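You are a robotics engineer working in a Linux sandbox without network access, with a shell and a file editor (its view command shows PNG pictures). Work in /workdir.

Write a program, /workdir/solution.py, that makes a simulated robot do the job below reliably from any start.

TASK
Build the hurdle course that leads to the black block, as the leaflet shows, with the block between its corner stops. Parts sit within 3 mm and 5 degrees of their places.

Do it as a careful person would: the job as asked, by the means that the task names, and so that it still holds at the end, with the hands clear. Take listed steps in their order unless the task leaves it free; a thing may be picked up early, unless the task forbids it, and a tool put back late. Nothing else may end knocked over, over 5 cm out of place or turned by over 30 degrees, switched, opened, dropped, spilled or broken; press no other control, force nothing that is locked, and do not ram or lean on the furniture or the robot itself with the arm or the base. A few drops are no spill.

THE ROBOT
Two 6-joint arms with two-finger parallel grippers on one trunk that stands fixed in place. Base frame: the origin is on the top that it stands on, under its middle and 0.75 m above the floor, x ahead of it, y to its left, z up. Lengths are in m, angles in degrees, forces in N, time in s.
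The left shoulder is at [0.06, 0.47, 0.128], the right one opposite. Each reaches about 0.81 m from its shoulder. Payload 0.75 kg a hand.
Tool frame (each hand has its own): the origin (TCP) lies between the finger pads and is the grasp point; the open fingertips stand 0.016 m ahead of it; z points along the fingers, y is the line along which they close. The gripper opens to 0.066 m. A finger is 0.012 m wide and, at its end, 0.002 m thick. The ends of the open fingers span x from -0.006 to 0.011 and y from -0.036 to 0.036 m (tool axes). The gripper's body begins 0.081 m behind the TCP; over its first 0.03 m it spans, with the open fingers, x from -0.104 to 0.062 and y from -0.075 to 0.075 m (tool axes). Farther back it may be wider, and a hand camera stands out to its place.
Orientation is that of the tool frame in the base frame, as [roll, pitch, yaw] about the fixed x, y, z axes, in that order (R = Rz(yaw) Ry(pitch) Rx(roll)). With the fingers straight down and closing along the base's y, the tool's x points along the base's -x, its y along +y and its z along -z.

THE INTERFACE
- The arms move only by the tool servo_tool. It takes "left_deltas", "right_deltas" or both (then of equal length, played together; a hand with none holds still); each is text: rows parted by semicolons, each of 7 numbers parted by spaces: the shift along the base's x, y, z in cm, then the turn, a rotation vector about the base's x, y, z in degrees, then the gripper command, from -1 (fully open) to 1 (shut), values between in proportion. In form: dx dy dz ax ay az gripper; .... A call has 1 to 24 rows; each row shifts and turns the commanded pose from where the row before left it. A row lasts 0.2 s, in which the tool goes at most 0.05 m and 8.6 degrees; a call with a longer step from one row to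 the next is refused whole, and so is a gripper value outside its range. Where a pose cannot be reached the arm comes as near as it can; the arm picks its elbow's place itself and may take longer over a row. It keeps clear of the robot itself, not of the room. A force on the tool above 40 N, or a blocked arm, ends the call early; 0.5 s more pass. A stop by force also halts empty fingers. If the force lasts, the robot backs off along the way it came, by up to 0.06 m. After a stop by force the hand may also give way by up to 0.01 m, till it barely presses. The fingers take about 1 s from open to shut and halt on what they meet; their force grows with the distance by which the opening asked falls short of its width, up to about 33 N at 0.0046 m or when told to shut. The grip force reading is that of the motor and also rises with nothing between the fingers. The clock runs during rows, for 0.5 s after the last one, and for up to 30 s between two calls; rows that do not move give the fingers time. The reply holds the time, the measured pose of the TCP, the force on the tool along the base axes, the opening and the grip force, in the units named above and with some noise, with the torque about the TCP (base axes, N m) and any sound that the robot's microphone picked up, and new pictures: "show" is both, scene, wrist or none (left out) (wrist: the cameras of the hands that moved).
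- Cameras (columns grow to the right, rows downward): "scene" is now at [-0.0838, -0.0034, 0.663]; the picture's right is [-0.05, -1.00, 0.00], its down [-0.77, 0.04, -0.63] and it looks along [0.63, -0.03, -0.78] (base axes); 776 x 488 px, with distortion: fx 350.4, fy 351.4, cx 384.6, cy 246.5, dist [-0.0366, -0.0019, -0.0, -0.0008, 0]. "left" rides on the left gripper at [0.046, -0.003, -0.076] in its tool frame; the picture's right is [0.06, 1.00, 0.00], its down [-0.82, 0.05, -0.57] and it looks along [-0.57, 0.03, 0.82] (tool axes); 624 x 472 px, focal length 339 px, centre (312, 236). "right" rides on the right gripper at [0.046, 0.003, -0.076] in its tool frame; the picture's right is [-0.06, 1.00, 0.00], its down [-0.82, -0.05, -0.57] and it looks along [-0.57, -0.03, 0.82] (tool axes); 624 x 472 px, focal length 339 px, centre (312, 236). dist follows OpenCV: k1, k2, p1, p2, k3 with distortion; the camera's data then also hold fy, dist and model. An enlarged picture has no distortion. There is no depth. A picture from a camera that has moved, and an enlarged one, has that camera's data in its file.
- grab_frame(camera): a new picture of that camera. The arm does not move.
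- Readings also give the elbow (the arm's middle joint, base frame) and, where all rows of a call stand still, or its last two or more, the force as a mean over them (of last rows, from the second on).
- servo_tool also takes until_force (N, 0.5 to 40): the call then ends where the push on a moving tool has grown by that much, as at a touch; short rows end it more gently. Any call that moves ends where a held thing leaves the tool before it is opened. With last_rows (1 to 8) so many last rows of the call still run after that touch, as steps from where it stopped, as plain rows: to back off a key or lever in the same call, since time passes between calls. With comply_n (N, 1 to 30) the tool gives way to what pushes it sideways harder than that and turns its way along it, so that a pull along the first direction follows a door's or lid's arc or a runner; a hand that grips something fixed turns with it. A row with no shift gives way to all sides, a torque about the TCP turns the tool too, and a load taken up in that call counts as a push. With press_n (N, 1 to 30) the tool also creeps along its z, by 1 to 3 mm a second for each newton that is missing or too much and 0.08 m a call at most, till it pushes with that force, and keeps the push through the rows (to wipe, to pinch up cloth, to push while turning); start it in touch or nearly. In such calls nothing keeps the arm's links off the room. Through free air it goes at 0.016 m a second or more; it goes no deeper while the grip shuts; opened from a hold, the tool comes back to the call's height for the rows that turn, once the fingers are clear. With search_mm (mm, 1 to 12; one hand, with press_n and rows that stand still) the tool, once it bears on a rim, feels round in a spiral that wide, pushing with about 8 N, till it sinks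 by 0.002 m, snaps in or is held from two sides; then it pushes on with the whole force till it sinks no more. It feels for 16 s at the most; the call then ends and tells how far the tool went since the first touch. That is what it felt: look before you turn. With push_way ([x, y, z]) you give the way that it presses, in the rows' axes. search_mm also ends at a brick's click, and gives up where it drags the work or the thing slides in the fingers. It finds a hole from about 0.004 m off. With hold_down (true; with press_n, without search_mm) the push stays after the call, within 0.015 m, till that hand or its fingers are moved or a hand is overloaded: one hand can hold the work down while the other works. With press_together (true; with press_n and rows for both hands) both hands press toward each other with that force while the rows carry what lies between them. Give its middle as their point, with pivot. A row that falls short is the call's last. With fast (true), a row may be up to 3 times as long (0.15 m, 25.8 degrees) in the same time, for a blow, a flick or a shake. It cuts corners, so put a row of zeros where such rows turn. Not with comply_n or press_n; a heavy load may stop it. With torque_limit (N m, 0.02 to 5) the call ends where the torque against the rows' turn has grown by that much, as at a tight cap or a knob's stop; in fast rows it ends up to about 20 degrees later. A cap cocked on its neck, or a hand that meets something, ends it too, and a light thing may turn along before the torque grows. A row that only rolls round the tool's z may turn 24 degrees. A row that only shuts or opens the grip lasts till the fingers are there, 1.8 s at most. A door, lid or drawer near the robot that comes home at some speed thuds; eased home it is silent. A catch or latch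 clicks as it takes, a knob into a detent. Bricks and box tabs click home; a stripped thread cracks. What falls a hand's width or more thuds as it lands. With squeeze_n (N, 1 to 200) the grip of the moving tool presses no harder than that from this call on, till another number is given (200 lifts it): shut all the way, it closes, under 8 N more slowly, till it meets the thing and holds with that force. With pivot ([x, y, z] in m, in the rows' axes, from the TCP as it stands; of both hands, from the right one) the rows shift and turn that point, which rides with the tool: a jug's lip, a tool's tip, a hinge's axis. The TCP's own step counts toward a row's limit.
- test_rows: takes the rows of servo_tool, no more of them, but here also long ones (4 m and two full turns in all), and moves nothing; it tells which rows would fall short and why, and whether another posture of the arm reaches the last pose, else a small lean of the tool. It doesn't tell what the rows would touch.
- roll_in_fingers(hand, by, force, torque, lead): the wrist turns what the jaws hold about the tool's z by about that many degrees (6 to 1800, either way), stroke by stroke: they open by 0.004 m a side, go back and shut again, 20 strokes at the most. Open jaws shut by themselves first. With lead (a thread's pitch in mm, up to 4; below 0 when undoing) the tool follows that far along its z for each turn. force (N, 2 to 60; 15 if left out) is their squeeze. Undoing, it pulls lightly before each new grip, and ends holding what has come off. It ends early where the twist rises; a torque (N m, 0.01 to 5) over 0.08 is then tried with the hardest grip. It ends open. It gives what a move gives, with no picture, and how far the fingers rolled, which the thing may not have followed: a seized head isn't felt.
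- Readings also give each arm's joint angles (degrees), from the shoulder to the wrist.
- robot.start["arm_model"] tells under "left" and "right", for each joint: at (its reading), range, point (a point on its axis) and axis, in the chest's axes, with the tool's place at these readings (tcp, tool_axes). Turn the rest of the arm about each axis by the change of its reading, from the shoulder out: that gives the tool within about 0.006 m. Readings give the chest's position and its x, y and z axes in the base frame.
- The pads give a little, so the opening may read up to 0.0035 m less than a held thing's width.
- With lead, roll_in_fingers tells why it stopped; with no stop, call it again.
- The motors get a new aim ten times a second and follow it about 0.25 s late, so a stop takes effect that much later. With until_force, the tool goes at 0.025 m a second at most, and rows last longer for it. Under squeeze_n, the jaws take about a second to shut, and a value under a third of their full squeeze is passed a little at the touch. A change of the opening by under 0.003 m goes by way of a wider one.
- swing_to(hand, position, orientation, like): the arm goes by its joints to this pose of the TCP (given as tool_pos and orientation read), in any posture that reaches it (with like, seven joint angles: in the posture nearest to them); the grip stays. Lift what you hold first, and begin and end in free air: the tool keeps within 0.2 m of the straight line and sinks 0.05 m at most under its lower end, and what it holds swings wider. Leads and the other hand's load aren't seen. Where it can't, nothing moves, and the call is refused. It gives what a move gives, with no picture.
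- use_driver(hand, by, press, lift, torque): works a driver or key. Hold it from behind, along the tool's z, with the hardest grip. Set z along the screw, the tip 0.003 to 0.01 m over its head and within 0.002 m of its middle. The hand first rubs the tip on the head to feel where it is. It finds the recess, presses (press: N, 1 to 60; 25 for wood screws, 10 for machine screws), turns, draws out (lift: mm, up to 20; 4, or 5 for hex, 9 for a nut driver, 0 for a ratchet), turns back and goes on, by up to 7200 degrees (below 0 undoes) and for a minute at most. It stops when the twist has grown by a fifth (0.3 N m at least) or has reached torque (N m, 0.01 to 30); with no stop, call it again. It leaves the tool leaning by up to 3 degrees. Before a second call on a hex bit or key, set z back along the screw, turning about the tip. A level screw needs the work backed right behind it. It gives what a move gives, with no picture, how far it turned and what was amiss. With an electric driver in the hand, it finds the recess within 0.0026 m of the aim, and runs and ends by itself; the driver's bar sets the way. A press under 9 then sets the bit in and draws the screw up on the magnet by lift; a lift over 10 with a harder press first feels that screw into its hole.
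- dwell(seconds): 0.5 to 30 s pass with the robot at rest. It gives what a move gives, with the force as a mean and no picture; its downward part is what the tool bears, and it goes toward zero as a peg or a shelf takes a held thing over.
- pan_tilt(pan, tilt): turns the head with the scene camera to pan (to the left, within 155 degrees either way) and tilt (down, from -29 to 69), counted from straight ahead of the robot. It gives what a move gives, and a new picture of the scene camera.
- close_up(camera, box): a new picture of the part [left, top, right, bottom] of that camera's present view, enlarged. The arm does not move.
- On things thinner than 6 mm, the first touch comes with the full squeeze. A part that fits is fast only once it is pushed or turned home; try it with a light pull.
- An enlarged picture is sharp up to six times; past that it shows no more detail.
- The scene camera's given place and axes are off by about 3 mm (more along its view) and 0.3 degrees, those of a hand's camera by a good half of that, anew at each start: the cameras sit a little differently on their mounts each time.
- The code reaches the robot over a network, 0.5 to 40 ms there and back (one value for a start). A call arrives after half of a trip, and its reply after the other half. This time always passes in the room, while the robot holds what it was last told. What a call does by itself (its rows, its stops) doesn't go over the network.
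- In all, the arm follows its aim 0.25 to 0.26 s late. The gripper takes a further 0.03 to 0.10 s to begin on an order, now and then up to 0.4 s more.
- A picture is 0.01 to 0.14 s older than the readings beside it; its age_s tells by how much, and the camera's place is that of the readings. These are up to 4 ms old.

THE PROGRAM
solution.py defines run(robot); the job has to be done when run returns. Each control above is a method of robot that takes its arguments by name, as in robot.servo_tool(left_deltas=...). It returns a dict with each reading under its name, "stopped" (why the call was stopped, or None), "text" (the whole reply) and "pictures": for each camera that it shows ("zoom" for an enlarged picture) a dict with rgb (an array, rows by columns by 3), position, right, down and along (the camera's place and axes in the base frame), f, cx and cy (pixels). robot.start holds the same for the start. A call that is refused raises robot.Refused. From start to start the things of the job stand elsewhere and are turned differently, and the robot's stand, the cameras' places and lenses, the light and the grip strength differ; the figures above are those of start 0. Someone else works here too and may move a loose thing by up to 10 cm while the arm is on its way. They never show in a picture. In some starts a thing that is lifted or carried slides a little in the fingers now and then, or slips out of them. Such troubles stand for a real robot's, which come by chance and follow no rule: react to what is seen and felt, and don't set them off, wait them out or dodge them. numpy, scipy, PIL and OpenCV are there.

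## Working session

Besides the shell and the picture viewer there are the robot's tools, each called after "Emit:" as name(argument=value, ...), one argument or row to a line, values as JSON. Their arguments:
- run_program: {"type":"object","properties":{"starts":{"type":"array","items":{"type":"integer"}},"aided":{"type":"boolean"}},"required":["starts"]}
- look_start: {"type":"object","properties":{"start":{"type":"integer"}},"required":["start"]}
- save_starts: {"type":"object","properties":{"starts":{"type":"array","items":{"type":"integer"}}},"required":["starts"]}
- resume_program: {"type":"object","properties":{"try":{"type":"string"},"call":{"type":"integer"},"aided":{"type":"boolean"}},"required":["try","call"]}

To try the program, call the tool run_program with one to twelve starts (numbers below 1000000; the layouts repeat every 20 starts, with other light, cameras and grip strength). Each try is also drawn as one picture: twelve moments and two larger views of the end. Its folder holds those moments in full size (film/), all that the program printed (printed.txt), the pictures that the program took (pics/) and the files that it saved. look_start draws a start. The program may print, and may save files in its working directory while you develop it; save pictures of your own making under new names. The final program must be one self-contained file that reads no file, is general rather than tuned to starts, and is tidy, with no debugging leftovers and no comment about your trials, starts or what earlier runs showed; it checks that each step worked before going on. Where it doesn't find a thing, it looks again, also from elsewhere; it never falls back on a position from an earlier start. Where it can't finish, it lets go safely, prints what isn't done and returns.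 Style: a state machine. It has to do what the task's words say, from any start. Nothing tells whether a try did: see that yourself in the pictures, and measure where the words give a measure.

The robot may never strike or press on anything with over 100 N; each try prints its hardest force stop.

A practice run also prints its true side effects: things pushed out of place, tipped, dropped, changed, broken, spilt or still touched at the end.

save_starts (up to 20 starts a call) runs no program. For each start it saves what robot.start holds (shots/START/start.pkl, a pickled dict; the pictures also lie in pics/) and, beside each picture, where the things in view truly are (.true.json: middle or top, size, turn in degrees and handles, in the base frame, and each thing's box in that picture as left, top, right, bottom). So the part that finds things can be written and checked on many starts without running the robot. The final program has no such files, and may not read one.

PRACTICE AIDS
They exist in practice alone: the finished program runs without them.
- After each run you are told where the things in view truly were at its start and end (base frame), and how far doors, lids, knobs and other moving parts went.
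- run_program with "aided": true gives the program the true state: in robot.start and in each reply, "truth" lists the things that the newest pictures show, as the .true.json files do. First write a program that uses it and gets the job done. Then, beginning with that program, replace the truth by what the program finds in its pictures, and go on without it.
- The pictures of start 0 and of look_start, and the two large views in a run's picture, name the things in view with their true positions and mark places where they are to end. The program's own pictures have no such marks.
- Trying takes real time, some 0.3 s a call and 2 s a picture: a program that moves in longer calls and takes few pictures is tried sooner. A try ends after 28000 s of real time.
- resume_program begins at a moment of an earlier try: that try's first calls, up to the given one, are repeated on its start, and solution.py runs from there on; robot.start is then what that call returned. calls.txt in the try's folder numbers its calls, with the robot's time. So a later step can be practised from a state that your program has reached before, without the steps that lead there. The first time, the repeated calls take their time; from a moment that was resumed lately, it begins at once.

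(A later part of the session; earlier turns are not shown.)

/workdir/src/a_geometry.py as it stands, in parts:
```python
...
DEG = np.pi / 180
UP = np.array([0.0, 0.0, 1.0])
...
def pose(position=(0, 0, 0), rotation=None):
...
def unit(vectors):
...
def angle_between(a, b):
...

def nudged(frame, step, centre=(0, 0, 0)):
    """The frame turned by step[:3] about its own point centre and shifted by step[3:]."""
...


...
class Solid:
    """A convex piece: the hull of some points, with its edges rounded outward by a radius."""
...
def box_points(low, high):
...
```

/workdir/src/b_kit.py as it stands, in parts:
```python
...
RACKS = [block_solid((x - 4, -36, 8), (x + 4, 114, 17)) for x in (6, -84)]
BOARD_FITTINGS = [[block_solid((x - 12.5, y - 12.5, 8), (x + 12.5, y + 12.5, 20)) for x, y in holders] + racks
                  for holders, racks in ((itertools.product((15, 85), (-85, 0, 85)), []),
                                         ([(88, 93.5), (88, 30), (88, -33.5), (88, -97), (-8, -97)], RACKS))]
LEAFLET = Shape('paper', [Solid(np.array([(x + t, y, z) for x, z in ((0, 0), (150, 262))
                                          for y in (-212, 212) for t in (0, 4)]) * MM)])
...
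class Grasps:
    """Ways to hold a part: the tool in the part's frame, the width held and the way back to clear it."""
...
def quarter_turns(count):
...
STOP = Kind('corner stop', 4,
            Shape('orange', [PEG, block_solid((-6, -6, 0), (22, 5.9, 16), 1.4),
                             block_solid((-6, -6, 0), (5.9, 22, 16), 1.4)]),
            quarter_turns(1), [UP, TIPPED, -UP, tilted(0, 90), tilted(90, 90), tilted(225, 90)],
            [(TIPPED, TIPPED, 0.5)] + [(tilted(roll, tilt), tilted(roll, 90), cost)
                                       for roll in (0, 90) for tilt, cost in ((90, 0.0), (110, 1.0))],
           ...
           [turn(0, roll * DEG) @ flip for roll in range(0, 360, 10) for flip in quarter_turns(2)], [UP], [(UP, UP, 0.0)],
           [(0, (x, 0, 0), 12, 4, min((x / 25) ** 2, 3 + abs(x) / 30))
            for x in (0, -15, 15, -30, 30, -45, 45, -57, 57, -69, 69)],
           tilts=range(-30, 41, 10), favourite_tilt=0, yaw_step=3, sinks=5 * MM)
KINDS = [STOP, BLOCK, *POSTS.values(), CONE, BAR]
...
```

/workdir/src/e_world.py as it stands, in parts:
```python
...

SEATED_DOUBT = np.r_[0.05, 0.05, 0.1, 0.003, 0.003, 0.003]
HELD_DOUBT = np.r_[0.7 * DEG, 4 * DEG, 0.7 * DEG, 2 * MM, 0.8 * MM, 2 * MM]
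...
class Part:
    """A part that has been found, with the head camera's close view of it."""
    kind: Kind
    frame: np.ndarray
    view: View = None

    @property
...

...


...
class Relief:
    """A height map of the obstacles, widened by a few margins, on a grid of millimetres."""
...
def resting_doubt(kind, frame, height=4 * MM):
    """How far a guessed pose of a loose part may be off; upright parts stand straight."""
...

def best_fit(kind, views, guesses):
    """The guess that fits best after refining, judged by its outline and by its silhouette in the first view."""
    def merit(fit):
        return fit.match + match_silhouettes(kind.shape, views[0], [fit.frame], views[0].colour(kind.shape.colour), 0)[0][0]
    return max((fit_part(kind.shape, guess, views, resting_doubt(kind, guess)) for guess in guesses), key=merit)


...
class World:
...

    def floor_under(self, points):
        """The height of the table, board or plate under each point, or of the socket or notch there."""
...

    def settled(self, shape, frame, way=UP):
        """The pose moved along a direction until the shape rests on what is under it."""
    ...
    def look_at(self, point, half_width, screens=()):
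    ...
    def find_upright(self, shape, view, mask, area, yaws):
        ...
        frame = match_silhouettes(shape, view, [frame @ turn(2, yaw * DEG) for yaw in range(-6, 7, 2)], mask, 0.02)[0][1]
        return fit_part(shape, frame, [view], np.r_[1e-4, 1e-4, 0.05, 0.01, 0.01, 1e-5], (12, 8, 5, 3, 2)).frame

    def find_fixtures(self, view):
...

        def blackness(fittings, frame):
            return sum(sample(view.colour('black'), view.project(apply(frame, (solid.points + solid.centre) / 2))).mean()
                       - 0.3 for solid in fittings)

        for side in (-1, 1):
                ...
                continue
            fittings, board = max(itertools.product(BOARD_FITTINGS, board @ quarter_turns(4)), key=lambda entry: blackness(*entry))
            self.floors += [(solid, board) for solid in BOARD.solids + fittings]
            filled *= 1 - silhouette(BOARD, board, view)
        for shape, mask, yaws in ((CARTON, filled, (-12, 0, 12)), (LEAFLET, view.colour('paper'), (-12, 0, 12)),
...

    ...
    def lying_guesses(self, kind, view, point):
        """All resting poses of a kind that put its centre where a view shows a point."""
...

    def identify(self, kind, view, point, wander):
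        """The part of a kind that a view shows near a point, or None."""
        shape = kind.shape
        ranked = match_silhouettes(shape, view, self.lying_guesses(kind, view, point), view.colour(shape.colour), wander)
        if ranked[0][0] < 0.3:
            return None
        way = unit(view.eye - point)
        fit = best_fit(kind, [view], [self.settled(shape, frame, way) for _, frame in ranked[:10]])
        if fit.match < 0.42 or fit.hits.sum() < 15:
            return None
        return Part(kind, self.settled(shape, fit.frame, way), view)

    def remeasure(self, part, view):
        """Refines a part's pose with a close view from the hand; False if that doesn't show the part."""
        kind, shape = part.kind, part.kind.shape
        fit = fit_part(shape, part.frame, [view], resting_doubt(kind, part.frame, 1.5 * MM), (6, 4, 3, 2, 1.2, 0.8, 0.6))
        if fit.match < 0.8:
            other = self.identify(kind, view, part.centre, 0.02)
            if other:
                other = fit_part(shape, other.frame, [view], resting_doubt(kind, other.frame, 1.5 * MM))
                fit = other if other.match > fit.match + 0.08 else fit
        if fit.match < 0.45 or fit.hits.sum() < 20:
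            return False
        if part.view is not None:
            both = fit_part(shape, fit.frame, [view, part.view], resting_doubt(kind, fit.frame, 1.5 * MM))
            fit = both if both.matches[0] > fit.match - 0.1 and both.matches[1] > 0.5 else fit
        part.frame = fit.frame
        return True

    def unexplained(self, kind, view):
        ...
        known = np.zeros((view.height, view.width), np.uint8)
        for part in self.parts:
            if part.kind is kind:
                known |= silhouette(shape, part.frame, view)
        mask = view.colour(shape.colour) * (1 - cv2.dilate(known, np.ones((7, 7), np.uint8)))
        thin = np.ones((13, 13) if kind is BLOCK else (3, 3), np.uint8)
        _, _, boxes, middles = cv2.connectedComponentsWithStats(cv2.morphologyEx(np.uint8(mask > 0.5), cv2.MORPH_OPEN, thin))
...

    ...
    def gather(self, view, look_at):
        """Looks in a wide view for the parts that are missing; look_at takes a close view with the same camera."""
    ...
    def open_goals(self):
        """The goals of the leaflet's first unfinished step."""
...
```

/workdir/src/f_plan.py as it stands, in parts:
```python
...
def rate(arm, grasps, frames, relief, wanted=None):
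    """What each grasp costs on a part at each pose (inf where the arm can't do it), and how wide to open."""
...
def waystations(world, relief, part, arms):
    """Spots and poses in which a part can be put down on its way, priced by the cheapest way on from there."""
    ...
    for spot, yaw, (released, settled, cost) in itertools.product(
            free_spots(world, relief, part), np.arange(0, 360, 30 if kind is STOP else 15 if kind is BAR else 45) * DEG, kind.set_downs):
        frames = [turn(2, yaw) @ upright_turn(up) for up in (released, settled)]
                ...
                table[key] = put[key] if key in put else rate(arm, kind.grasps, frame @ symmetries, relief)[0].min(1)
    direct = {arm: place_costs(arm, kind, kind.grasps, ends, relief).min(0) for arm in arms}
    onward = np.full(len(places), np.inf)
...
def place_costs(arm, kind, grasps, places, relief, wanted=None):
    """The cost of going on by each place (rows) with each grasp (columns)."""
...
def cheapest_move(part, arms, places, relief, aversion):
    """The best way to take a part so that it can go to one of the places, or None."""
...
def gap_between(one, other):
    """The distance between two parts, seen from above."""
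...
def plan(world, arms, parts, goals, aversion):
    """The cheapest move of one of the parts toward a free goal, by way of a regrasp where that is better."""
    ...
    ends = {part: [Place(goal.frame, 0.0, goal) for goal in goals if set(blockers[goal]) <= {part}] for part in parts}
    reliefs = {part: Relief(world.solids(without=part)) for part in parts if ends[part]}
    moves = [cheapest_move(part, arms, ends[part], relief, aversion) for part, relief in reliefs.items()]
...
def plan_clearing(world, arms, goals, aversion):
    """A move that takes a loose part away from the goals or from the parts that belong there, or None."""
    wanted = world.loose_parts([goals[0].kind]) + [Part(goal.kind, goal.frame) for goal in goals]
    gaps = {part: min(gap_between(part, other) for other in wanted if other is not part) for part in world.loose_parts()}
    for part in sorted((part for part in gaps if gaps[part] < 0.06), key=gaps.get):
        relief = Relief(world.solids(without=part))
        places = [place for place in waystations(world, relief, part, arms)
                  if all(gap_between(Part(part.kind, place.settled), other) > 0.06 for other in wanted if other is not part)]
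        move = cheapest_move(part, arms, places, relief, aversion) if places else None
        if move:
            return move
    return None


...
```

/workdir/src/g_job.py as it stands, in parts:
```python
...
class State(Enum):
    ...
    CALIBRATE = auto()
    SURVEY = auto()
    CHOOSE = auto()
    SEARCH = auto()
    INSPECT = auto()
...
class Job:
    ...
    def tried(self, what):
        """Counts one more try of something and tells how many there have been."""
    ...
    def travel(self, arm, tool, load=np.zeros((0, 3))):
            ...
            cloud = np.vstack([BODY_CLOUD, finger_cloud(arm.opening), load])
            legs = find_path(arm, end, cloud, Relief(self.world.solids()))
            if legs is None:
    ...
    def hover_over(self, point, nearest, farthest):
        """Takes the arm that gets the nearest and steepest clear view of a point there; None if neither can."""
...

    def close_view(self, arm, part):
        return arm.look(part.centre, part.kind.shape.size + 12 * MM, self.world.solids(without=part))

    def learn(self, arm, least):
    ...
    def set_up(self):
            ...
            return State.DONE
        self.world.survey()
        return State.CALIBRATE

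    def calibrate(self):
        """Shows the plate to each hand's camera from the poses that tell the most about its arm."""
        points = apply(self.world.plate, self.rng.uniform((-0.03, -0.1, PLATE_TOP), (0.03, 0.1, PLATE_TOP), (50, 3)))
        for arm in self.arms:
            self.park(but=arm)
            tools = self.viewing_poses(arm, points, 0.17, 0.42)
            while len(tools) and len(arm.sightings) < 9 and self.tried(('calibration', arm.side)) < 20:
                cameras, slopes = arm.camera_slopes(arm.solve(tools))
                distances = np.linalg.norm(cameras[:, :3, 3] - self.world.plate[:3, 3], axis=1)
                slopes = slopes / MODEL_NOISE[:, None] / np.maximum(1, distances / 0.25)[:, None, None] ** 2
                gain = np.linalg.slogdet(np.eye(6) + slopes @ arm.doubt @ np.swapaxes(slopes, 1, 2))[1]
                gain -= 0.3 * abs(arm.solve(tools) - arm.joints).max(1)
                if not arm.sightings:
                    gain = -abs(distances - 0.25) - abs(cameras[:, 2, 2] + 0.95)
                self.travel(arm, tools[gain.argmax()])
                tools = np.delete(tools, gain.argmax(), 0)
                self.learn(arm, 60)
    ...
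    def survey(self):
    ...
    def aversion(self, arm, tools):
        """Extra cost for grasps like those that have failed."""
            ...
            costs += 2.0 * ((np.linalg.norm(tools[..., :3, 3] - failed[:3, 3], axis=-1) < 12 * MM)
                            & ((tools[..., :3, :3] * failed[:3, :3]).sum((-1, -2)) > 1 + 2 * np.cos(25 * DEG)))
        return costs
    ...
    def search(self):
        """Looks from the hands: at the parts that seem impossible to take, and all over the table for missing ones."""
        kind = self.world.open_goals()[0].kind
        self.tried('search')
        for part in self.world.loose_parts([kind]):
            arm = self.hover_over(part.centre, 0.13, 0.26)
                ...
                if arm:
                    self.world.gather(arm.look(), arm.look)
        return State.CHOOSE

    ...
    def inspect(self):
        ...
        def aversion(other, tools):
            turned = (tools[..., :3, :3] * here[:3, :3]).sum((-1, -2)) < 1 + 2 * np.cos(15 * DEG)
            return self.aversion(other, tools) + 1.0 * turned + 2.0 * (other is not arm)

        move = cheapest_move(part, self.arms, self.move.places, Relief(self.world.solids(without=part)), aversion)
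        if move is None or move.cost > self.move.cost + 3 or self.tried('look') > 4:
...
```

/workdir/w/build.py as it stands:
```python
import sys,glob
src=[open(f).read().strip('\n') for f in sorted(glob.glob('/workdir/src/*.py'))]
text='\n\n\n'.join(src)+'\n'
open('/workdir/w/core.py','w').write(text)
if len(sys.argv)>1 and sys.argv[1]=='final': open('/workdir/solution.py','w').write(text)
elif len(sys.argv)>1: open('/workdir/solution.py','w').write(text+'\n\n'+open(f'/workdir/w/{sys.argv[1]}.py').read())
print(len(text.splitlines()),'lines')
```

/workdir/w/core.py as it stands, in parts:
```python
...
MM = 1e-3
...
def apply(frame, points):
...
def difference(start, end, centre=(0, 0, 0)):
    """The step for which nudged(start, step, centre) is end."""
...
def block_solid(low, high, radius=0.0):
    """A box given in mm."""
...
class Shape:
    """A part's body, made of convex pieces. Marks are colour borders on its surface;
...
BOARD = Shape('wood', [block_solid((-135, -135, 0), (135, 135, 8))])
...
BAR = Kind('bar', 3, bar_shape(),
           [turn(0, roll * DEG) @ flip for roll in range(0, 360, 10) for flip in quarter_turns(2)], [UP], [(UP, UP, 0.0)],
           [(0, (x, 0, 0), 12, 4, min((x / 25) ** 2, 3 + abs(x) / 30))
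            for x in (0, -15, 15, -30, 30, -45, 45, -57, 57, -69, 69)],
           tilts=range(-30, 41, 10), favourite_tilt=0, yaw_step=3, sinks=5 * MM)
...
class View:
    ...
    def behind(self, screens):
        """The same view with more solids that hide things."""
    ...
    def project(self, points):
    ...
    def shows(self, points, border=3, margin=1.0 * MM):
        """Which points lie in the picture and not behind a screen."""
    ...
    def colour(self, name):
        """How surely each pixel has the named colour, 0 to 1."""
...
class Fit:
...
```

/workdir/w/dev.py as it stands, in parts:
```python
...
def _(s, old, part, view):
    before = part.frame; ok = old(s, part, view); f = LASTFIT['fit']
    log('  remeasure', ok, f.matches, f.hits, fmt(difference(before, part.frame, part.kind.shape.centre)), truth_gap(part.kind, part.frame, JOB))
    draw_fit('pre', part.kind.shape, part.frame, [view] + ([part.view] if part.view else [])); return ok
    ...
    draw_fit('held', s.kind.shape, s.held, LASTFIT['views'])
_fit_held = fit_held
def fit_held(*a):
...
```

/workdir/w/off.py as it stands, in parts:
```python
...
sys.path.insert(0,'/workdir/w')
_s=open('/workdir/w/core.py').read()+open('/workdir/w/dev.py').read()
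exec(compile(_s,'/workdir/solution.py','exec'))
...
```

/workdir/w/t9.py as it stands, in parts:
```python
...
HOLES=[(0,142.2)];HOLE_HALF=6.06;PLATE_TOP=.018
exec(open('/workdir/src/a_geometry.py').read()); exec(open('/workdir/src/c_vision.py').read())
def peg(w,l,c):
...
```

```bash
cd /workdir/w; cat v3.py; python build.py; cat > v4.py <<'E'
from tp2 import *
import off
R=fake.Fake(22); J=off.JOB=Job(R); W=J.world; W.turn_head(0,52); W.find_fixtures(W.overview()); v=W.overview().behind(W.floors[:1])
boards=[f for s,f in W.floors if s is BOARD.solids[0]]
for b in boards:
    ev=outline_evidence(BOARD,b,v,8*MM)
    points,ends,normals,scale,found=ev
    gap=((ends-v.project(apply(b,points)))*normals).sum(1)/scale
    for p,g,f in list(zip(points,gap,found))[::4]: print((p/MM).round(0),round(g/MM,1),f)
    f=_fit_part(BOARD,b,[v],np.r_[1e-4,1e-4,.05,.01,.01,1e-5],(12,8,5,3,2)) if 0 else off._fit_part(BOARD,b,[v],np.r_[1e-4,1e-4,.05,.01,.01,1e-5],(12,8,5,3,2))
    print(fmt(difference(b,f.frame)),f.match)
E
python v4.py
```

```text
from tp2 import *
import off
R=fake.Fake(34); J=off.JOB=Job(R); W=J.world; W.turn_head(0,52); v=W.overview(); W.find_fixtures(v)
ims=[]
for b in [f for s,f in W.floors if s is BOARD.solids[0]]:
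    for k in range(3):
        f=fit_part(BOARD,b,[v],np.r_[1e-4,1e-4,.05,.01,.01,1e-5],(12,8,5,3,2)); print(fmt(difference(b,f.frame)),f.counts,f.hits)
        b=f.frame
    im=(v.rgb[:,:,::-1]*200).clip(0,255).astype('u1').copy()
    pts,ends,nr,sc,found=outline_evidence(BOARD,b,v,8*MM)
    for u,e,k in zip(v.project(apply(b,pts)),ends,found):
        cv2.circle(im,tuple(u.round().astype(int)),1,(255,0,0),-1); cv2.circle(im,tuple(e.round().astype(int)),1,(0,160,0) if k else (0,0,255),-1)
    c=v.project(b[:3,3]).astype(int); ims.append(im[c[1]-180:c[1]+200,c[0]-240:c[0]+240])
cv2.imwrite('a.png',cv2.resize(np.hstack(ims),None,fx=1.5,fy=1.5))
2116 lines
[   0    1]   sight 342 0.84 rot[ 0.2  0.  -0.2] mm[ 5.8 -0.6 -8.2]
[-135. -129.    0.] 1.0 True
[-135.  -97.    0.] -4.1 False
[-135.  -65.    0.] 1.2 True
[-135.  -32.    0.] 0.8 True
[-135.    0.    0.] 0.4 True
[-135.   32.    0.] 0.5 True
[-135.   65.    0.] 0.8 True
[-135.   97.    0.] 0.4 True
[-135.  129.    0.] 0.1 True
[-101.  135.    0.] -0.9 True
[-64. 135.   0.] -0.7 True
[-28. 135.   0.] -1.3 True
[  9. 135.   0.] -1.6 True
[ 46. 135.   0.] -2.0 True
[ 83. 135.   0.] 2.7 True
[119. 135.   0.] 2.8 True
[-120. -135.    8.] -1.2 True
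[ -84. -135.    8.] -1.2 True
[ -49. -135.    8.] -0.9 True
[ -13. -135.    8.] -0.7 True
[  22. -135.    8.] -0.5 True
[  58. -135.    8.] -0.3 True
[  93. -135.    8.] -0.1 True
[ 129. -135.    8.] 0.0 True
[ 135. -114.    8.] -0.6 True
[135. -82.   8.] -0.2 True
[135. -51.   8.] -0.6 True
[135. -20.   8.] -0.0 True
[135.  12.   8.] -0.0 True
[135.  43.   8.] -0.0 True
[135.  75.   8.] -0.1 True
[135. 106.   8.] -0.4 True
rot[ 0. -0. -0.] mm[-0.1  0.1 -0. ] 0.6171875
[-135. -129.    0.] 0.1 True
[-135.  -95.    0.] 0.1 True
[-135.  -60.    0.] 0.3 True
[-135.  -26.    0.] 0.1 True
[-135.    9.    0.] 0.1 True
[-135.   43.    0.] 0.4 True
[-135.   77.    0.] 0.4 True
[-135.  112.    0.] 0.1 True
[-120. -135.    0.] 0.2 True
[ -84. -135.    0.] 0.1 True
[ -49. -135.    0.] 0.1 True
[ -13. -135.    0.] -0.1 True
[  22. -135.    0.] -0.1 True
[  58. -135.    0.] 0.1 True
[  93. -135.    0.] 6.1 True
[ 129. -135.    0.] 6.2 True
[ 135. -113.    8.] -0.5 True
[135. -81.   8.] -11.8 False
[135. -49.   8.] -0.4 True
[135. -16.   8.] -0.8 True
[135.  16.   8.] 1.0 False
[135.  49.   8.] -0.7 True
[135.  81.   8.] -0.5 True
[135. 113.   8.] -5.8 False
[-129.  135.    8.] -4.4 True
[-95. 135.   8.] -4.4 True
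[-60. 135.   8.] -4.4 True
[-26. 135.   8.] -4.4 True
[  9. 135.   8.] -4.2 True
[ 43. 135.   8.] -4.4 True
[ 77. 135.   8.] -10.7 False
[112. 135.   8.] -4.2 True
rot[-0.  0. -0.] mm[-0.  0. -0.] 0.5984251968503937
```

```bash
cd /workdir; python - <<'E'
import re
p='src/b_kit.py'; s=open(p).read()
s=s.replace('''BOARD_FITTINGS = [[block_solid((x - 12.5, y - 12.5, 8), (x + 12.5, y + 12.5, 20)) for x, y in holders] + racks
                  for holders, racks in ((itertools.product((15, 85), (-85, 0, 85)), []),
                                         ([(88, 93.5), (88, 30), (88, -33.5), (88, -97), (-8, -97)], RACKS))]
''','''FITTINGS = [Shape('black', [block_solid((x - 12.5, y - 12.5, 8), (x + 12.5, y + 12.5, 20)) for x, y in holders] + racks)
            for holders, racks in ((itertools.product((15, 85), (-85, 0, 85)), []),
                                   ([(88, 93.5), (88, 30), (88, -33.5), (88, -97), (-8, -97)], RACKS))]
''')
open(p,'w').write(s)
p='src/e_world.py'; s=open(p).read()
s=s.replace('''                       - 0.3 for solid in fittings)
''','''                       - 0.3 for solid in fittings.solids)
''')
s=s.replace('''            fittings, board = max(itertools.product(BOARD_FITTINGS, board @ quarter_turns(4)), key=lambda entry: blackness(*entry))
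            self.floors += [(solid, board) for solid in BOARD.solids + fittings]
''','''            fittings, board = max(itertools.product(FITTINGS, board @ quarter_turns(4)), key=lambda entry: blackness(*entry))
            close = self.look_at(board[:3, 3], 0.12)
            close.slack = 0.1 * MM
            board = fit_part(fittings, board, [close], FLAT_DOUBT / 2, (8, 6, 4, 3, 2, 1.5)).frame
            self.floors += [(solid, board) for solid in BOARD.solids + fittings.solids]
''')
s=s.replace("[view], np.r_[1e-4, 1e-4, 0.05, 0.01, 0.01, 1e-5], (12, 8, 5, 3, 2))","[view], FLAT_DOUBT, (12, 8, 5, 3, 2))")
s=s.replace("SEATED_DOUBT = ","FLAT_DOUBT = np.r_[1e-4, 1e-4, 0.05, 0.01, 0.01, 1e-5]\nSEATED_DOUBT = ",1)
open(p,'w').write(s)
E
cd w; python build.py; cat > v5.py <<'E'
from tp2 import *
import off
off.log=lambda *a:None
for n in [int(f.split('start')[1].split('/')[0]) for f in sorted(glob.glob('/workdir/runs/*/mosaic.pkl'))]:
    R=fake.Fake(n); J=off.JOB=Job(R); W=J.world; W.turn_head(0,52); W.find_fixtures(W.overview())
    offp=np.r_[W.plate[:2,3]-(np.round((W.plate[:2,3]-[.03,0])/.05)*.05+[.03,0]),0]
    T=fake.truth(n); out=[]
    for s,f in W.floors:
        if s.size<.03:
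            c=apply(f,s.centre)-offp
            for t in T:
                if ('post' in t['name'] or 'cone' in t['name']) and t['tilt']<3 and np.linalg.norm(c[:2]-t['centre'][:2])<.012: out.append(str(((c-t['centre'])[:2]/MM).round(1)))
    print(n,' '.join(out))
E
python v5.py
```

```text
2120 lines
22 [-0.7  0.5] [-1.   0.5] [-0.7  0.8] [-1.   0.8]
24 [2.4 0.8] [3.3 0.7] [ 2.3 -0.1] [ 3.3 -0.1]
29 [0.7 0.6] [1.  0.5] [0.6 0.6] [0.9 0.5]
30 [1.  0.9] [0.7 1.4] [0.6 1.5] [0.3 1. ]
34 [-1.2  0.6] [-1.4  0.5] [-1.2  1.1] [-1.4  1.1]
37 [-0.4  1.2] [-1.   1.1] [-0.4  1.8] [-1.   1.8]
38 [-0.4  1.5] [-0.5  1.3] [-0.6  1.5] [-0.7  1.3]
39 [0.4 0.9] [0.5 0.9] [0.4 0.1] [0.5 1.1]
```

```bash
cd /workdir/w; cat > v6.py <<'E'
from tp2 import *
import off
ims=[]
for n,c in ((47,(.48,-.3)),(52,(.488,-.103))):
    J=get(n); W=J.world; p=min(W.loose_parts([BAR]),key=lambda p:np.linalg.norm(p.centre[:2]-c)); v=p.view
    print(n,p.centre,p.frame[:3,0],[ (f[:3,3].round(3)) for s,f in W.fixtures[3:]])
    im=(np.sqrt(v.rgb[:,:,::-1].clip(0))*220).clip(0,255).astype('u1').copy()
    fake.overlay(v,W.floors[1:]+W.fixtures,(255,255,0),im); ims.append(im)
a=[cv2.imread(f'/workdir/shots/{k}/pics/000_scene.png') for k in (7,12)]
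cv2.imwrite('a.png',np.vstack([np.hstack(ims),np.hstack(a)]))
E
python v6.py
```

```text
47 [ 0.4821 -0.2999  0.0064] [-0.0406 -0.9992  0.006 ] [array([ 0.525, -0.024, -0.   ]), array([ 0.525, -0.024, -0.   ]), array([ 0.475,  0.422, -0.   ]), array([ 0.594, -0.418, -0.   ])]
52 [ 0.4881 -0.1028  0.0068] [ 0.22   -0.9754  0.0106] [array([ 0.519, -0.023, -0.   ]), array([ 0.519, -0.023, -0.   ]), array([ 0.49 ,  0.425, -0.   ]), array([ 0.588, -0.417, -0.   ])]
```

View /workdir/w/a.png

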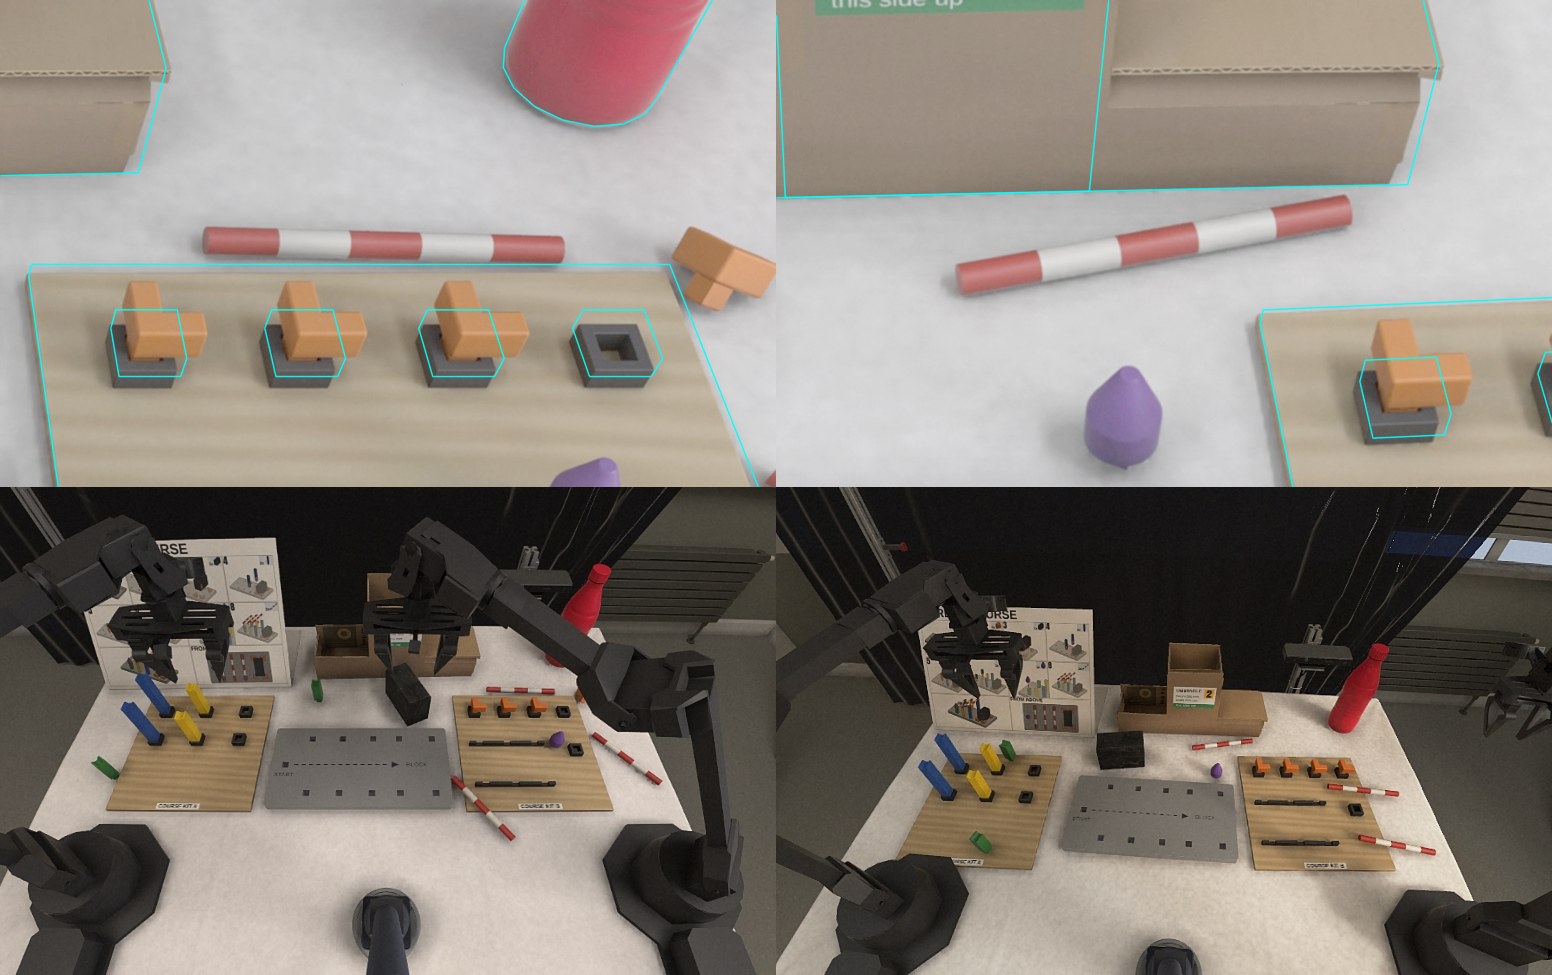

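```bash
cd /workdir; python - <<'E'
def edit(p,pairs):
    s=open(p).read()
    for a,b in pairs:
        assert s.count(a)>=1,(p,a)
        s=s.replace(a,b)
    open(p,'w').write(s)
edit('src/b_kit.py',[('''           [(0, (x, 0, 0), 12, 4, min((x / 25) ** 2, 3 + abs(x) / 30))
            for x in (0, -15, 15, -30, 30, -45, 45, -57, 57, -69, 69)],
''','''           [(0, (side * x, 0, 0), 12, overreach, min((x / 25) ** 2, 3 + x / 30) + cost)
            for overreach, cost, places in ((4, 0.0, (0, 15, 30, 45, 57, 69)), (2, 2.0, (0, 20, 45, 69)))
            for x in places for side in ((1, -1) if x else (1,))],
''')])
edit('src/e_world.py',[
('''    """A part that has been found, with the head camera's close view of it."""
    kind: Kind
    frame: np.ndarray
    view: View = None
''','''    """A part that has been found, with the close view that showed it. One view alone can mislead."""
    kind: Kind
    frame: np.ndarray
    view: View = None
    examined: bool = True
'''),
('''def best_fit(kind, views, guesses):
    """The guess that fits best after refining, judged by its outline and by its silhouette in the first view."""
    def merit(fit):
        return fit.match + match_silhouettes(kind.shape, views[0], [fit.frame], views[0].colour(kind.shape.colour), 0)[0][0]
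    return max((fit_part(kind.shape, guess, views, resting_doubt(kind, guess)) for guess in guesses), key=merit)
''','''def best_fit(shape, view, fits):
    """The best of some fits, judged by their outlines and by their silhouettes in a view."""
    mask = view.colour(shape.colour)
    return max(fits, key=lambda fit: fit.matches.sum() + match_silhouettes(shape, view, [fit.frame], mask, 0)[0][0])


def fit_again(part, guess, view):
    """Fits a part to a new view, and to its first one too if it hasn't moved since."""
    kind, shape = part.kind, part.kind.shape
    fit = fit_part(shape, guess, [view], resting_doubt(kind, guess, 1.5 * MM), (6, 4, 3, 2, 1.2, 0.8, 0.6))
    if part.view is None or fit.match < 0.3:
        return fit
    both = fit_part(shape, fit.frame, [view, part.view], resting_doubt(kind, fit.frame, 2 * MM))
    return both if both.matches[0] > fit.match - 0.1 and both.matches[1] > 0.5 else fit
'''),
('''    def floor_under(self, points):''','''    def relief(self, without=None):
        """The obstacles; a part that hasn't been examined counts as all that it might be."""
        cube = box_points((-1.5, -1.5, -1.5), (1.5, 1.5, 1.5))
        return Relief(self.solids(without) + [(Solid(cube * part.kind.shape.size), pose(part.centre))
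                                              for part in self.parts if not part.examined and part is not without])

    def floor_under(self, points):'''),
('''    def identify(self, kind, view, point, wander):
        """The part of a kind that a view shows near a point, or None."""
        shape = kind.shape
        ranked = match_silhouettes(shape, view, self.lying_guesses(kind, view, point), view.colour(shape.colour), wander)
        if ranked[0][0] < 0.3:
            return None
        way = unit(view.eye - point)
        fit = best_fit(kind, [view], [self.settled(shape, frame, way) for _, frame in ranked[:10]])
        if fit.match < 0.42 or fit.hits.sum() < 15:
            return None
        return Part(kind, self.settled(shape, fit.frame, way), view)
''','''    def likely_poses(self, kind, view, point, wander):
        """Resting poses, unlike each other, that look like what a view shows near a point."""
        shape, frames = kind.shape, []
        for score, frame in match_silhouettes(shape, view, self.lying_guesses(kind, view, point),
                                              view.colour(shape.colour), wander):
            twins = frame @ np.array(kind.symmetries)
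            if score > 0.3 and not any(turned_alike(twins, other, 1.5 * kind.yaw_step * DEG).any() for other in frames):
                frames.append(frame)
        return [self.settled(shape, frame, unit(view.eye - point)) for frame in frames[:10]]

    def identify(self, kind, view, point):
        """The part of a kind that a view shows near a point, or None."""
        fits = [fit_part(kind.shape, guess, [view], resting_doubt(kind, guess))
                for guess in self.likely_poses(kind, view, point, 0.012)]
        fits = [fit for fit in fits if fit.match > 0.42 and fit.hits.sum() >= 15]
        if not fits:
            return None
        frame = best_fit(kind.shape, view, fits).frame
        return Part(kind, self.settled(kind.shape, frame, unit(view.eye - point)), view, examined=False)

    def mask_out(self, view, kind, but=None):
        """Takes the known parts of a kind out of a view's colour map."""
        for part in self.parts:
            if part.kind is kind and part is not but:
                view.colour(kind.shape.colour)[silhouette(kind.shape, part.frame, view) > 0] = 0
'''),
('''        kind, shape = part.kind, part.kind.shape
        fit = fit_part(shape, part.frame, [view], resting_doubt(kind, part.frame, 1.5 * MM), (6, 4, 3, 2, 1.2, 0.8, 0.6))
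        if fit.match < 0.8:
            other = self.identify(kind, view, part.centre, 0.02)
            if other:
                other = fit_part(shape, other.frame, [view], resting_doubt(kind, other.frame, 1.5 * MM))
                fit = other if other.match > fit.match + 0.08 else fit
        if fit.match < 0.45 or fit.hits.sum() < 20:
            return False
        if part.view is not None:
            both = fit_part(shape, fit.frame, [view, part.view], resting_doubt(kind, fit.frame, 1.5 * MM))
            fit = both if both.matches[0] > fit.match - 0.1 and both.matches[1] > 0.5 else fit
        part.frame = fit.frame
        return True
''','''        self.mask_out(view, part.kind, but=part)
        fit = fit_again(part, part.frame, view)
        if fit.matches[0] < 0.8 or not part.examined:
            guesses = self.likely_poses(part.kind, view, part.centre, max(0.02, part.kind.shape.size / 2))
            fit = best_fit(part.kind.shape, view, [fit] + [fit_again(part, guess, view) for guess in guesses])
        if fit.matches[0] < 0.45 or fit.hits[0] < 20:
            return False
        part.frame = fit.frame
        return True
'''),
('''                for part in self.parts:
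                    if part.kind is kind:
                        close.colour(kind.shape.colour)[silhouette(kind.shape, part.frame, close) > 0] = 0
                part = self.identify(kind, close, centre, 0.012)
''','''                self.mask_out(close, kind)
                part = self.identify(kind, close, centre)
'''),
])
edit('src/a_geometry.py',[('''def nudged(''','''def turned_alike(frames, other, angle):
    """Which of some poses are turned by less than an angle against another."""
    return (frames[..., :3, :3] * other[:3, :3]).sum((-1, -2)) > 1 + 2 * np.cos(angle)


def nudged(''')])
edit('src/f_plan.py',[
('Relief(world.solids(without=part))','world.relief(without=part)'),
("30 if kind is STOP else 15 if kind is BAR else 45","30 if kind in (STOP, BAR) else 45"),
("    direct = {arm: place_costs(arm, kind, kind.grasps, ends, relief).min(0) for arm in arms}","    direct = {arm: place_costs(arm, kind, kind.grasps, ends, relief).min(0, initial=np.inf) for arm in arms}"),
('''    """A move that takes a loose part away from the goals or from the parts that belong there, or None."""
    wanted = world.loose_parts([goals[0].kind]) + [Part(goal.kind, goal.frame) for goal in goals]
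    gaps = {part: min(gap_between(part, other) for other in wanted if other is not part) for part in world.loose_parts()}
    for part in sorted((part for part in gaps if gaps[part] < 0.06), key=gaps.get):
        relief = world.relief(without=part)
        places = [place for place in waystations(world, relief, part, arms)
                  if all(gap_between(Part(part.kind, place.settled), other) > 0.06 for other in wanted if other is not part)]
        move = cheapest_move(part, arms, places, relief, aversion) if places else None
        if move:
            return move
    return None
''','''    """A move that takes away a loose part which keeps the hands from the goals or their parts, or None."""
    parts = world.loose_parts([goals[0].kind])
    wanted = parts + [Part(goal.kind, goal.frame) for goal in goals]
    gaps = {part: min(gap_between(part, other) for other in wanted) for part in world.loose_parts() if part not in parts}
    cleared = copy.copy(world)
    for part in sorted((part for part in gaps if gaps[part] < 0.1), key=gaps.get):
        cleared.parts = [other for other in cleared.parts if other is not part]
        if plan(cleared, arms, parts, goals, aversion):
            relief = world.relief(without=part)
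            places = [place for place in waystations(world, relief, part, arms)
                      if all(gap_between(Part(part.kind, place.settled), other) > 0.06 for other in wanted)]
            return cheapest_move(part, arms, places, relief, aversion) if places else None
    return None
'''),
])
edit('src/g_job.py',[
('Relief(self.world.solids(without=part))','self.world.relief(without=part)'),
('Relief(self.world.solids())','self.world.relief()'),
("    SURVEY = auto()\n","    SURVEY = auto()\n    EXAMINE = auto()\n"),
('''        self.world.survey()
        return State.CHOOSE
''','''        self.world.survey()
        return State.EXAMINE

    def examine(self):
        """Looks down from a hand at the parts that have been seen from one side only."""
        parts = [part for part in self.world.parts if not part.examined]
        if not parts:
            return State.CHOOSE
        first = min(parts, key=lambda part: part.centre[1])
        arm = self.hover_over(first.centre, 0.22, 0.34)
        view = arm and arm.look(screens=self.world.fixtures)
        for part in parts if arm else []:
            ray = view.eye - part.centre
            plain = view.shows(apply(part.frame, part.kind.shape.cloud), border=30).mean() > 0.8
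            if part is first or (plain and angle_between(ray, UP) < 40 * DEG and np.linalg.norm(ray) < 0.38):
                part.examined = self.world.remeasure(part, self.close_view(arm, part, 1.5))
        first.examined = True
        return State.EXAMINE
'''),
('''    def close_view(self, arm, part):
        return arm.look(part.centre, part.kind.shape.size + 12 * MM, self.world.solids(without=part))
''','''    def close_view(self, arm, part, spread=1.0):
        return arm.look(part.centre, part.kind.shape.size * spread + 12 * MM, self.world.solids(without=part))
'''),
('''                            & ((tools[..., :3, :3] * failed[:3, :3]).sum((-1, -2)) > 1 + 2 * np.cos(25 * DEG)))''',
 '''                            & turned_alike(tools, failed, 25 * DEG))'''),
('''            turned = (tools[..., :3, :3] * here[:3, :3]).sum((-1, -2)) < 1 + 2 * np.cos(15 * DEG)
            return self.aversion(other, tools) + 1.0 * turned + 2.0 * (other is not arm)
''','''            return self.aversion(other, tools) + 1.0 * ~turned_alike(tools, here, 15 * DEG) + 2.0 * (other is not arm)
'''),
('''        kind = self.world.open_goals()[0].kind
        self.tried('search')
''','''        goal = self.world.open_goals()[0]
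        kind = goal.kind
        self.tries.update(['search', ('step', goal.step)])
'''),
('''                    self.world.gather(arm.look(), arm.look)
        return State.CHOOSE''','''                    self.world.gather(arm.look(), arm.look)
        return State.EXAMINE'''),
])
edit('w/dev.py',[("    before = part.frame; ok = old(s, part, view); f = LASTFIT['fit']\n    log('  remeasure', ok,","    before = part.frame; ok = old(s, part, view); f = LASTFIT['best']\n    log('  remeasure', part.kind.name, ok,"),
("_fit_held = fit_held","_best_fit, _fit_again = best_fit, fit_again\ndef best_fit(*a):\n    LASTFIT['best'] = _best_fit(*a); return LASTFIT['best']\ndef fit_again(*a):\n    LASTFIT['best'] = _fit_again(*a); return LASTFIT['best']\n_fit_held = fit_held")])
E
cd w; python build.py dev; cat > tp2.py <<'E'
from off import *
import fake, off
def get(n):
    f=sorted(glob.glob(f'/workdir/runs/*_start{n}/st/*CHOOSE.pkl'),key=lambda f:(-int(f.split('/')[3][:3]),f))
    if f and int(f[0].split('/')[3][:3])>12: return load(f[0])
    f=glob.glob(f'/workdir/runs/012_start{n}/st/*CALIBRATE.pkl')
    if f: J=load(f[0])
    else: R=fake.Fake(n); J=off.JOB=Job(R); J.world.turn_head(0,52); J.world.survey()
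    for p in J.world.parts: p.examined=True
    return J
def desc(T,arm): return 'lean %.0f side %.0f q %s'%(angle_between(T[:3,2],-UP)/DEG,np.arcsin(T[2,1])/DEG,(arm.solve(T)/DEG).round().astype(int)[[2,4]])
def cmp(n,W):
    T=fake.truth(n); off=np.r_[W.plate[:2,3]-(np.round((W.plate[:2,3]-[.03,0])/.05)*.05+[.03,0]),0]
    for p in W.parts:
        x=min(T,key=lambda x:np.linalg.norm(p.centre-off-x['centre'])); e=(p.centre-off-x['centre'])/MM; tilt=angle_between(p.frame[:3,2],UP)/DEG
        if np.linalg.norm(e)>3.5 or (p.kind is not BAR and abs(tilt-x['tilt'])>6): print('   ERR %s %s e=%s tilt %.0f/%d'%(p.kind.name,p.centre.round(3),e.round(1),tilt,x['tilt']))
def dry(J):
    W=J.world; zero=lambda a,t:0
    for it in range(40):
        goals=W.open_goals()
        if not goals: break
        kind=goals[0].kind; t=time.time()
        m=plan(W,J.arms,W.loose_parts([kind]),goals,zero)
        if m is None:
            print('  NO PLAN',kind.name,[p.centre.round(3) for p in W.loose_parts([kind])]); m=plan_clearing(W,J.arms,goals,zero)
            if m is None: print('  STUCK'); W.goals=[g for g in W.goals if g not in goals]; continue
        kind=m.part.kind; rel=Relief(W.solids(m.part)); g=kind.grasps; one=Grasps(*(a[m.grasp:m.grasp+1] for a in(g.frames,g.widths,g.backs,g.costs)))
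        c=place_costs(m.arm,kind,one,m.places,rel)[:,0]; pl=m.places[c.argmin()]; fr=pl.frame@np.array(kind.symmetries); cc,oo=rate(m.arm,one,fr,rel); T=fr[cc.argmin()]@one.frames[0]
        if m.cost>4 or not pl.goal: print('  %-12s %s cost %.1f %.0fs w%.0f pick %s -> %s %s'%(kind.name,m.arm.side[0],m.cost,time.time()-t,one.widths[0]/MM,desc(m.tool,m.arm),'GOAL' if pl.goal else 'spot%s up%s'%(pl.frame[:3,3].round(2),pl.frame[2,:3].round(1)),desc(T,m.arm)))
        m.part.frame=pl.frame if pl.goal else pl.settled
if __name__=='__main__':
  off.log=lambda *a:None
  for n in map(int,sys.argv[1:]):
    J=get(n); W=J.world; print('==',n%20,len(W.parts),'floors',len(W.floors),'fix',len(W.fixtures)); cmp(n,W); dry(J)
E
timeout 550 python tp2.py 52 34
```

```text
2168 lines
== 12 15 floors 16 fix 7
  start cone   l cost 6.5 0s w26 pick lean 25 side -0 q [46 60] -> GOAL lean 25 side 0 q [117  57]
  bar          r cost 8.7 30s w12 pick lean 20 side -20 q [84 46] -> spot[ 0.09 -0.2   0.01] up[0. 0. 1.] lean 0 side -0 q [143  45]
== 14 15 floors 16 fix 7
   ERR start cone [ 0.485 -0.378  0.023] e=[ 3.6  0.2 -0.2] tilt 0/0
   ERR corner stop [ 0.397 -0.397  0.019] e=[2.2 0.9 0.9] tilt 116/32
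  NO PLAN corner stop [array([ 0.397, -0.397,  0.019])]
  STUCK
  start cone   r cost 8.4 19s w26 pick lean 25 side 0 q [111  42] -> spot[ 0.09 -0.15  0.01] up[0. 0. 1.] lean 25 side -0 q [135  39]
```

```bash
cd /workdir; echo '{"moves":0}' > w/cfg.json; ls runs; du -sh runs; df -h /workdir | tail -1
```

```text
005_start0
005_start20
006_start10
006_start18
006_start6
006_start9
007_start22
007_start24
007_start29
007_start30
007_start34
007_start37
007_start38
007_start39
009_start1
009_start4
012_start40
012_start41
012_start43
012_start45
012_start46
012_start47
012_start48
012_start51
012_start52
012_start53
012_start55
012_start56
2.8G	runs
/dev/vda        252G  4.2G   77G   6% /
```

Emit:
run_program(
  starts=[54,60],
  aided=true,
)

```text
start 54: the program ran to its end; ended at 936 s after 644 calls; force stops 0; side effects: none; picture: runs/013_start54/film.png
truly, at the start (base frame, m): corner stop middle [0.418, -0.193, 0.023], turned -90.0 degrees; corner stop middle [0.418, -0.256, 0.023], turned -90.0 degrees; corner stop middle [0.418, -0.32, 0.023], turned -90.0 degrees; corner stop middle [0.393, -0.401, 0.018], turned 80.0 degrees; block middle [0.441, -0.038, 0.038], turned -92.0 degrees; hurdle post middle [0.38, 0.466, 0.067], turned -92.0 degrees; hurdle post middle [0.31, 0.468, 0.067], turned -92.0 degrees; striped bar middle [0.516, -0.285, 0.006], turned 137.0 degrees; hurdle post middle [0.378, 0.381, 0.053], turned -92.0 degrees; hurdle post middle [0.308, 0.383, 0.053], turned -92.0 degrees; striped bar middle [0.212, -0.254, 0.014], turned -177.0 degrees; hurdle post middle [0.247, 0.441, 0.038], turned 152.0 degrees; hurdle post middle [0.431, 0.039, 0.03], turned -35.0 degrees; striped bar middle [0.231, -0.424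, 0.013], turned 36.0 degrees; start cone middle [0.48, -0.381, 0.023], turned -35.0 degrees; course plate middle [0.28, 0.05, 0.009], turned -90.0 degrees
truly, at the end (base frame, m): corner stop middle [0.331, -0.082, 0.021], turned 89.0 degrees; corner stop middle [0.229, -0.033, 0.021], turned -90.0 degrees; corner stop middle [0.229, -0.083, 0.021], turned 0.0 degrees; corner stop middle [0.331, -0.033, 0.021], turned -179.0 degrees; block middle [0.282, -0.058, 0.056], turned 90.0 degrees; hurdle post middle [0.221, 0.026, 0.065], turned -89.0 degrees; hurdle post middle [0.339, 0.026, 0.065], turned -90.0 degrees; striped bar middle [0.279, 0.146, 0.068], turned 90.0 degrees; hurdle post middle [0.339, 0.086, 0.051], turned -90.0 degrees; hurdle post middle [0.221, 0.086, 0.051], turned -90.0 degrees; striped bar middle [0.279, 0.026, 0.124], turned 90.0 degrees; hurdle post middle [0.221, 0.146, 0.037], turned 90.0 degrees; hurdle post middle [0.339, 0.146, 0.037], turned -90.0 degrees; striped bar middle [0.279, 0.086, 0.096], turned 90.0 degrees; start cone middle [0.28, 0.192, 0.03], turned -180.0 degrees
truly, parts that move: cardboard flap turns from 0 (shut) to 150 (open) degrees: -0 at the start, -0 to -0 on the way, -0 at the end
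The block does not sit right.

start 60: the program ran to its end; ended at 1149 s after 825 calls; force stops 0; side effects: none; picture: runs/013_start60/film.png
truly, at the start (base frame, m): corner stop middle [0.427, -0.225, 0.023], turned -97.0 degrees; corner stop middle [0.419, -0.287, 0.023], turned -97.0 degrees; block middle [0.484, -0.062, 0.038], turned -154.0 degrees; hurdle post middle [0.459, 0.472, 0.067], turned -101.0 degrees; hurdle post middle [0.39, 0.485, 0.067], turned -101.0 degrees; striped bar middle [0.23, -0.366, 0.014], turned 93.0 degrees; hurdle post middle [0.443, 0.388, 0.053], turned -101.0 degrees; hurdle post middle [0.374, 0.401, 0.053], turned -101.0 degrees; striped bar middle [0.281, -0.488, 0.006], turned 117.0 degrees; hurdle post middle [0.49, 0.04, 0.03], turned 174.0 degrees; hurdle post middle [0.324, 0.371, 0.038], turned 137.0 degrees; striped bar middle [0.548, -0.36, 0.006], turned -2.0 degrees; start cone middle [0.533, -0.184, 0.023], turned -164.0 degrees; course plate middle [0.33, 0.05, 0.009], turned -90.0 degrees; course parts board middle [0.359, 0.404, 0.01], turned -101.0 degrees; cardboard obstacle middle [0.619, -0.021, 0.1], turned -89.0 degrees
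truly, at the end (base frame, m): corner stop middle [0.279, -0.033, 0.021], turned -90.0 degrees; corner stop middle [0.381, -0.034, 0.021], turned -180.0 degrees; corner stop middle [0.279, -0.083, 0.021], turned -1.0 degrees; corner stop middle [0.381, -0.083, 0.021], turned 92.0 degrees; block middle [0.33, -0.059, 0.056], turned -90.0 degrees; hurdle post middle [0.389, 0.026, 0.065], turned -90.0 degrees; hurdle post middle [0.271, 0.026, 0.065], turned -179.0 degrees; striped bar middle [0.33, 0.086, 0.096], turned -90.0 degrees; hurdle post middle [0.389, 0.086, 0.051], turned -90.0 degrees; hurdle post middle [0.271, 0.086, 0.051], turned -90.0 degrees; striped bar middle [0.329, 0.146, 0.068], turned 90.0 degrees; hurdle post middle [0.389, 0.146, 0.037], turned -90.0 degrees; hurdle post middle [0.271, 0.146, 0.037], turned 90.0 degrees; striped bar middle [0.331, 0.027, 0.126], turned 89.0 degrees; start cone middle [0.33, 0.192, 0.03], turned 179.0 degrees
truly, parts that move: cardboard flap turns from 0 (shut) to 150 (open) degrees: -0 at the start, -0 to -0 on the way, -0 at the end
```

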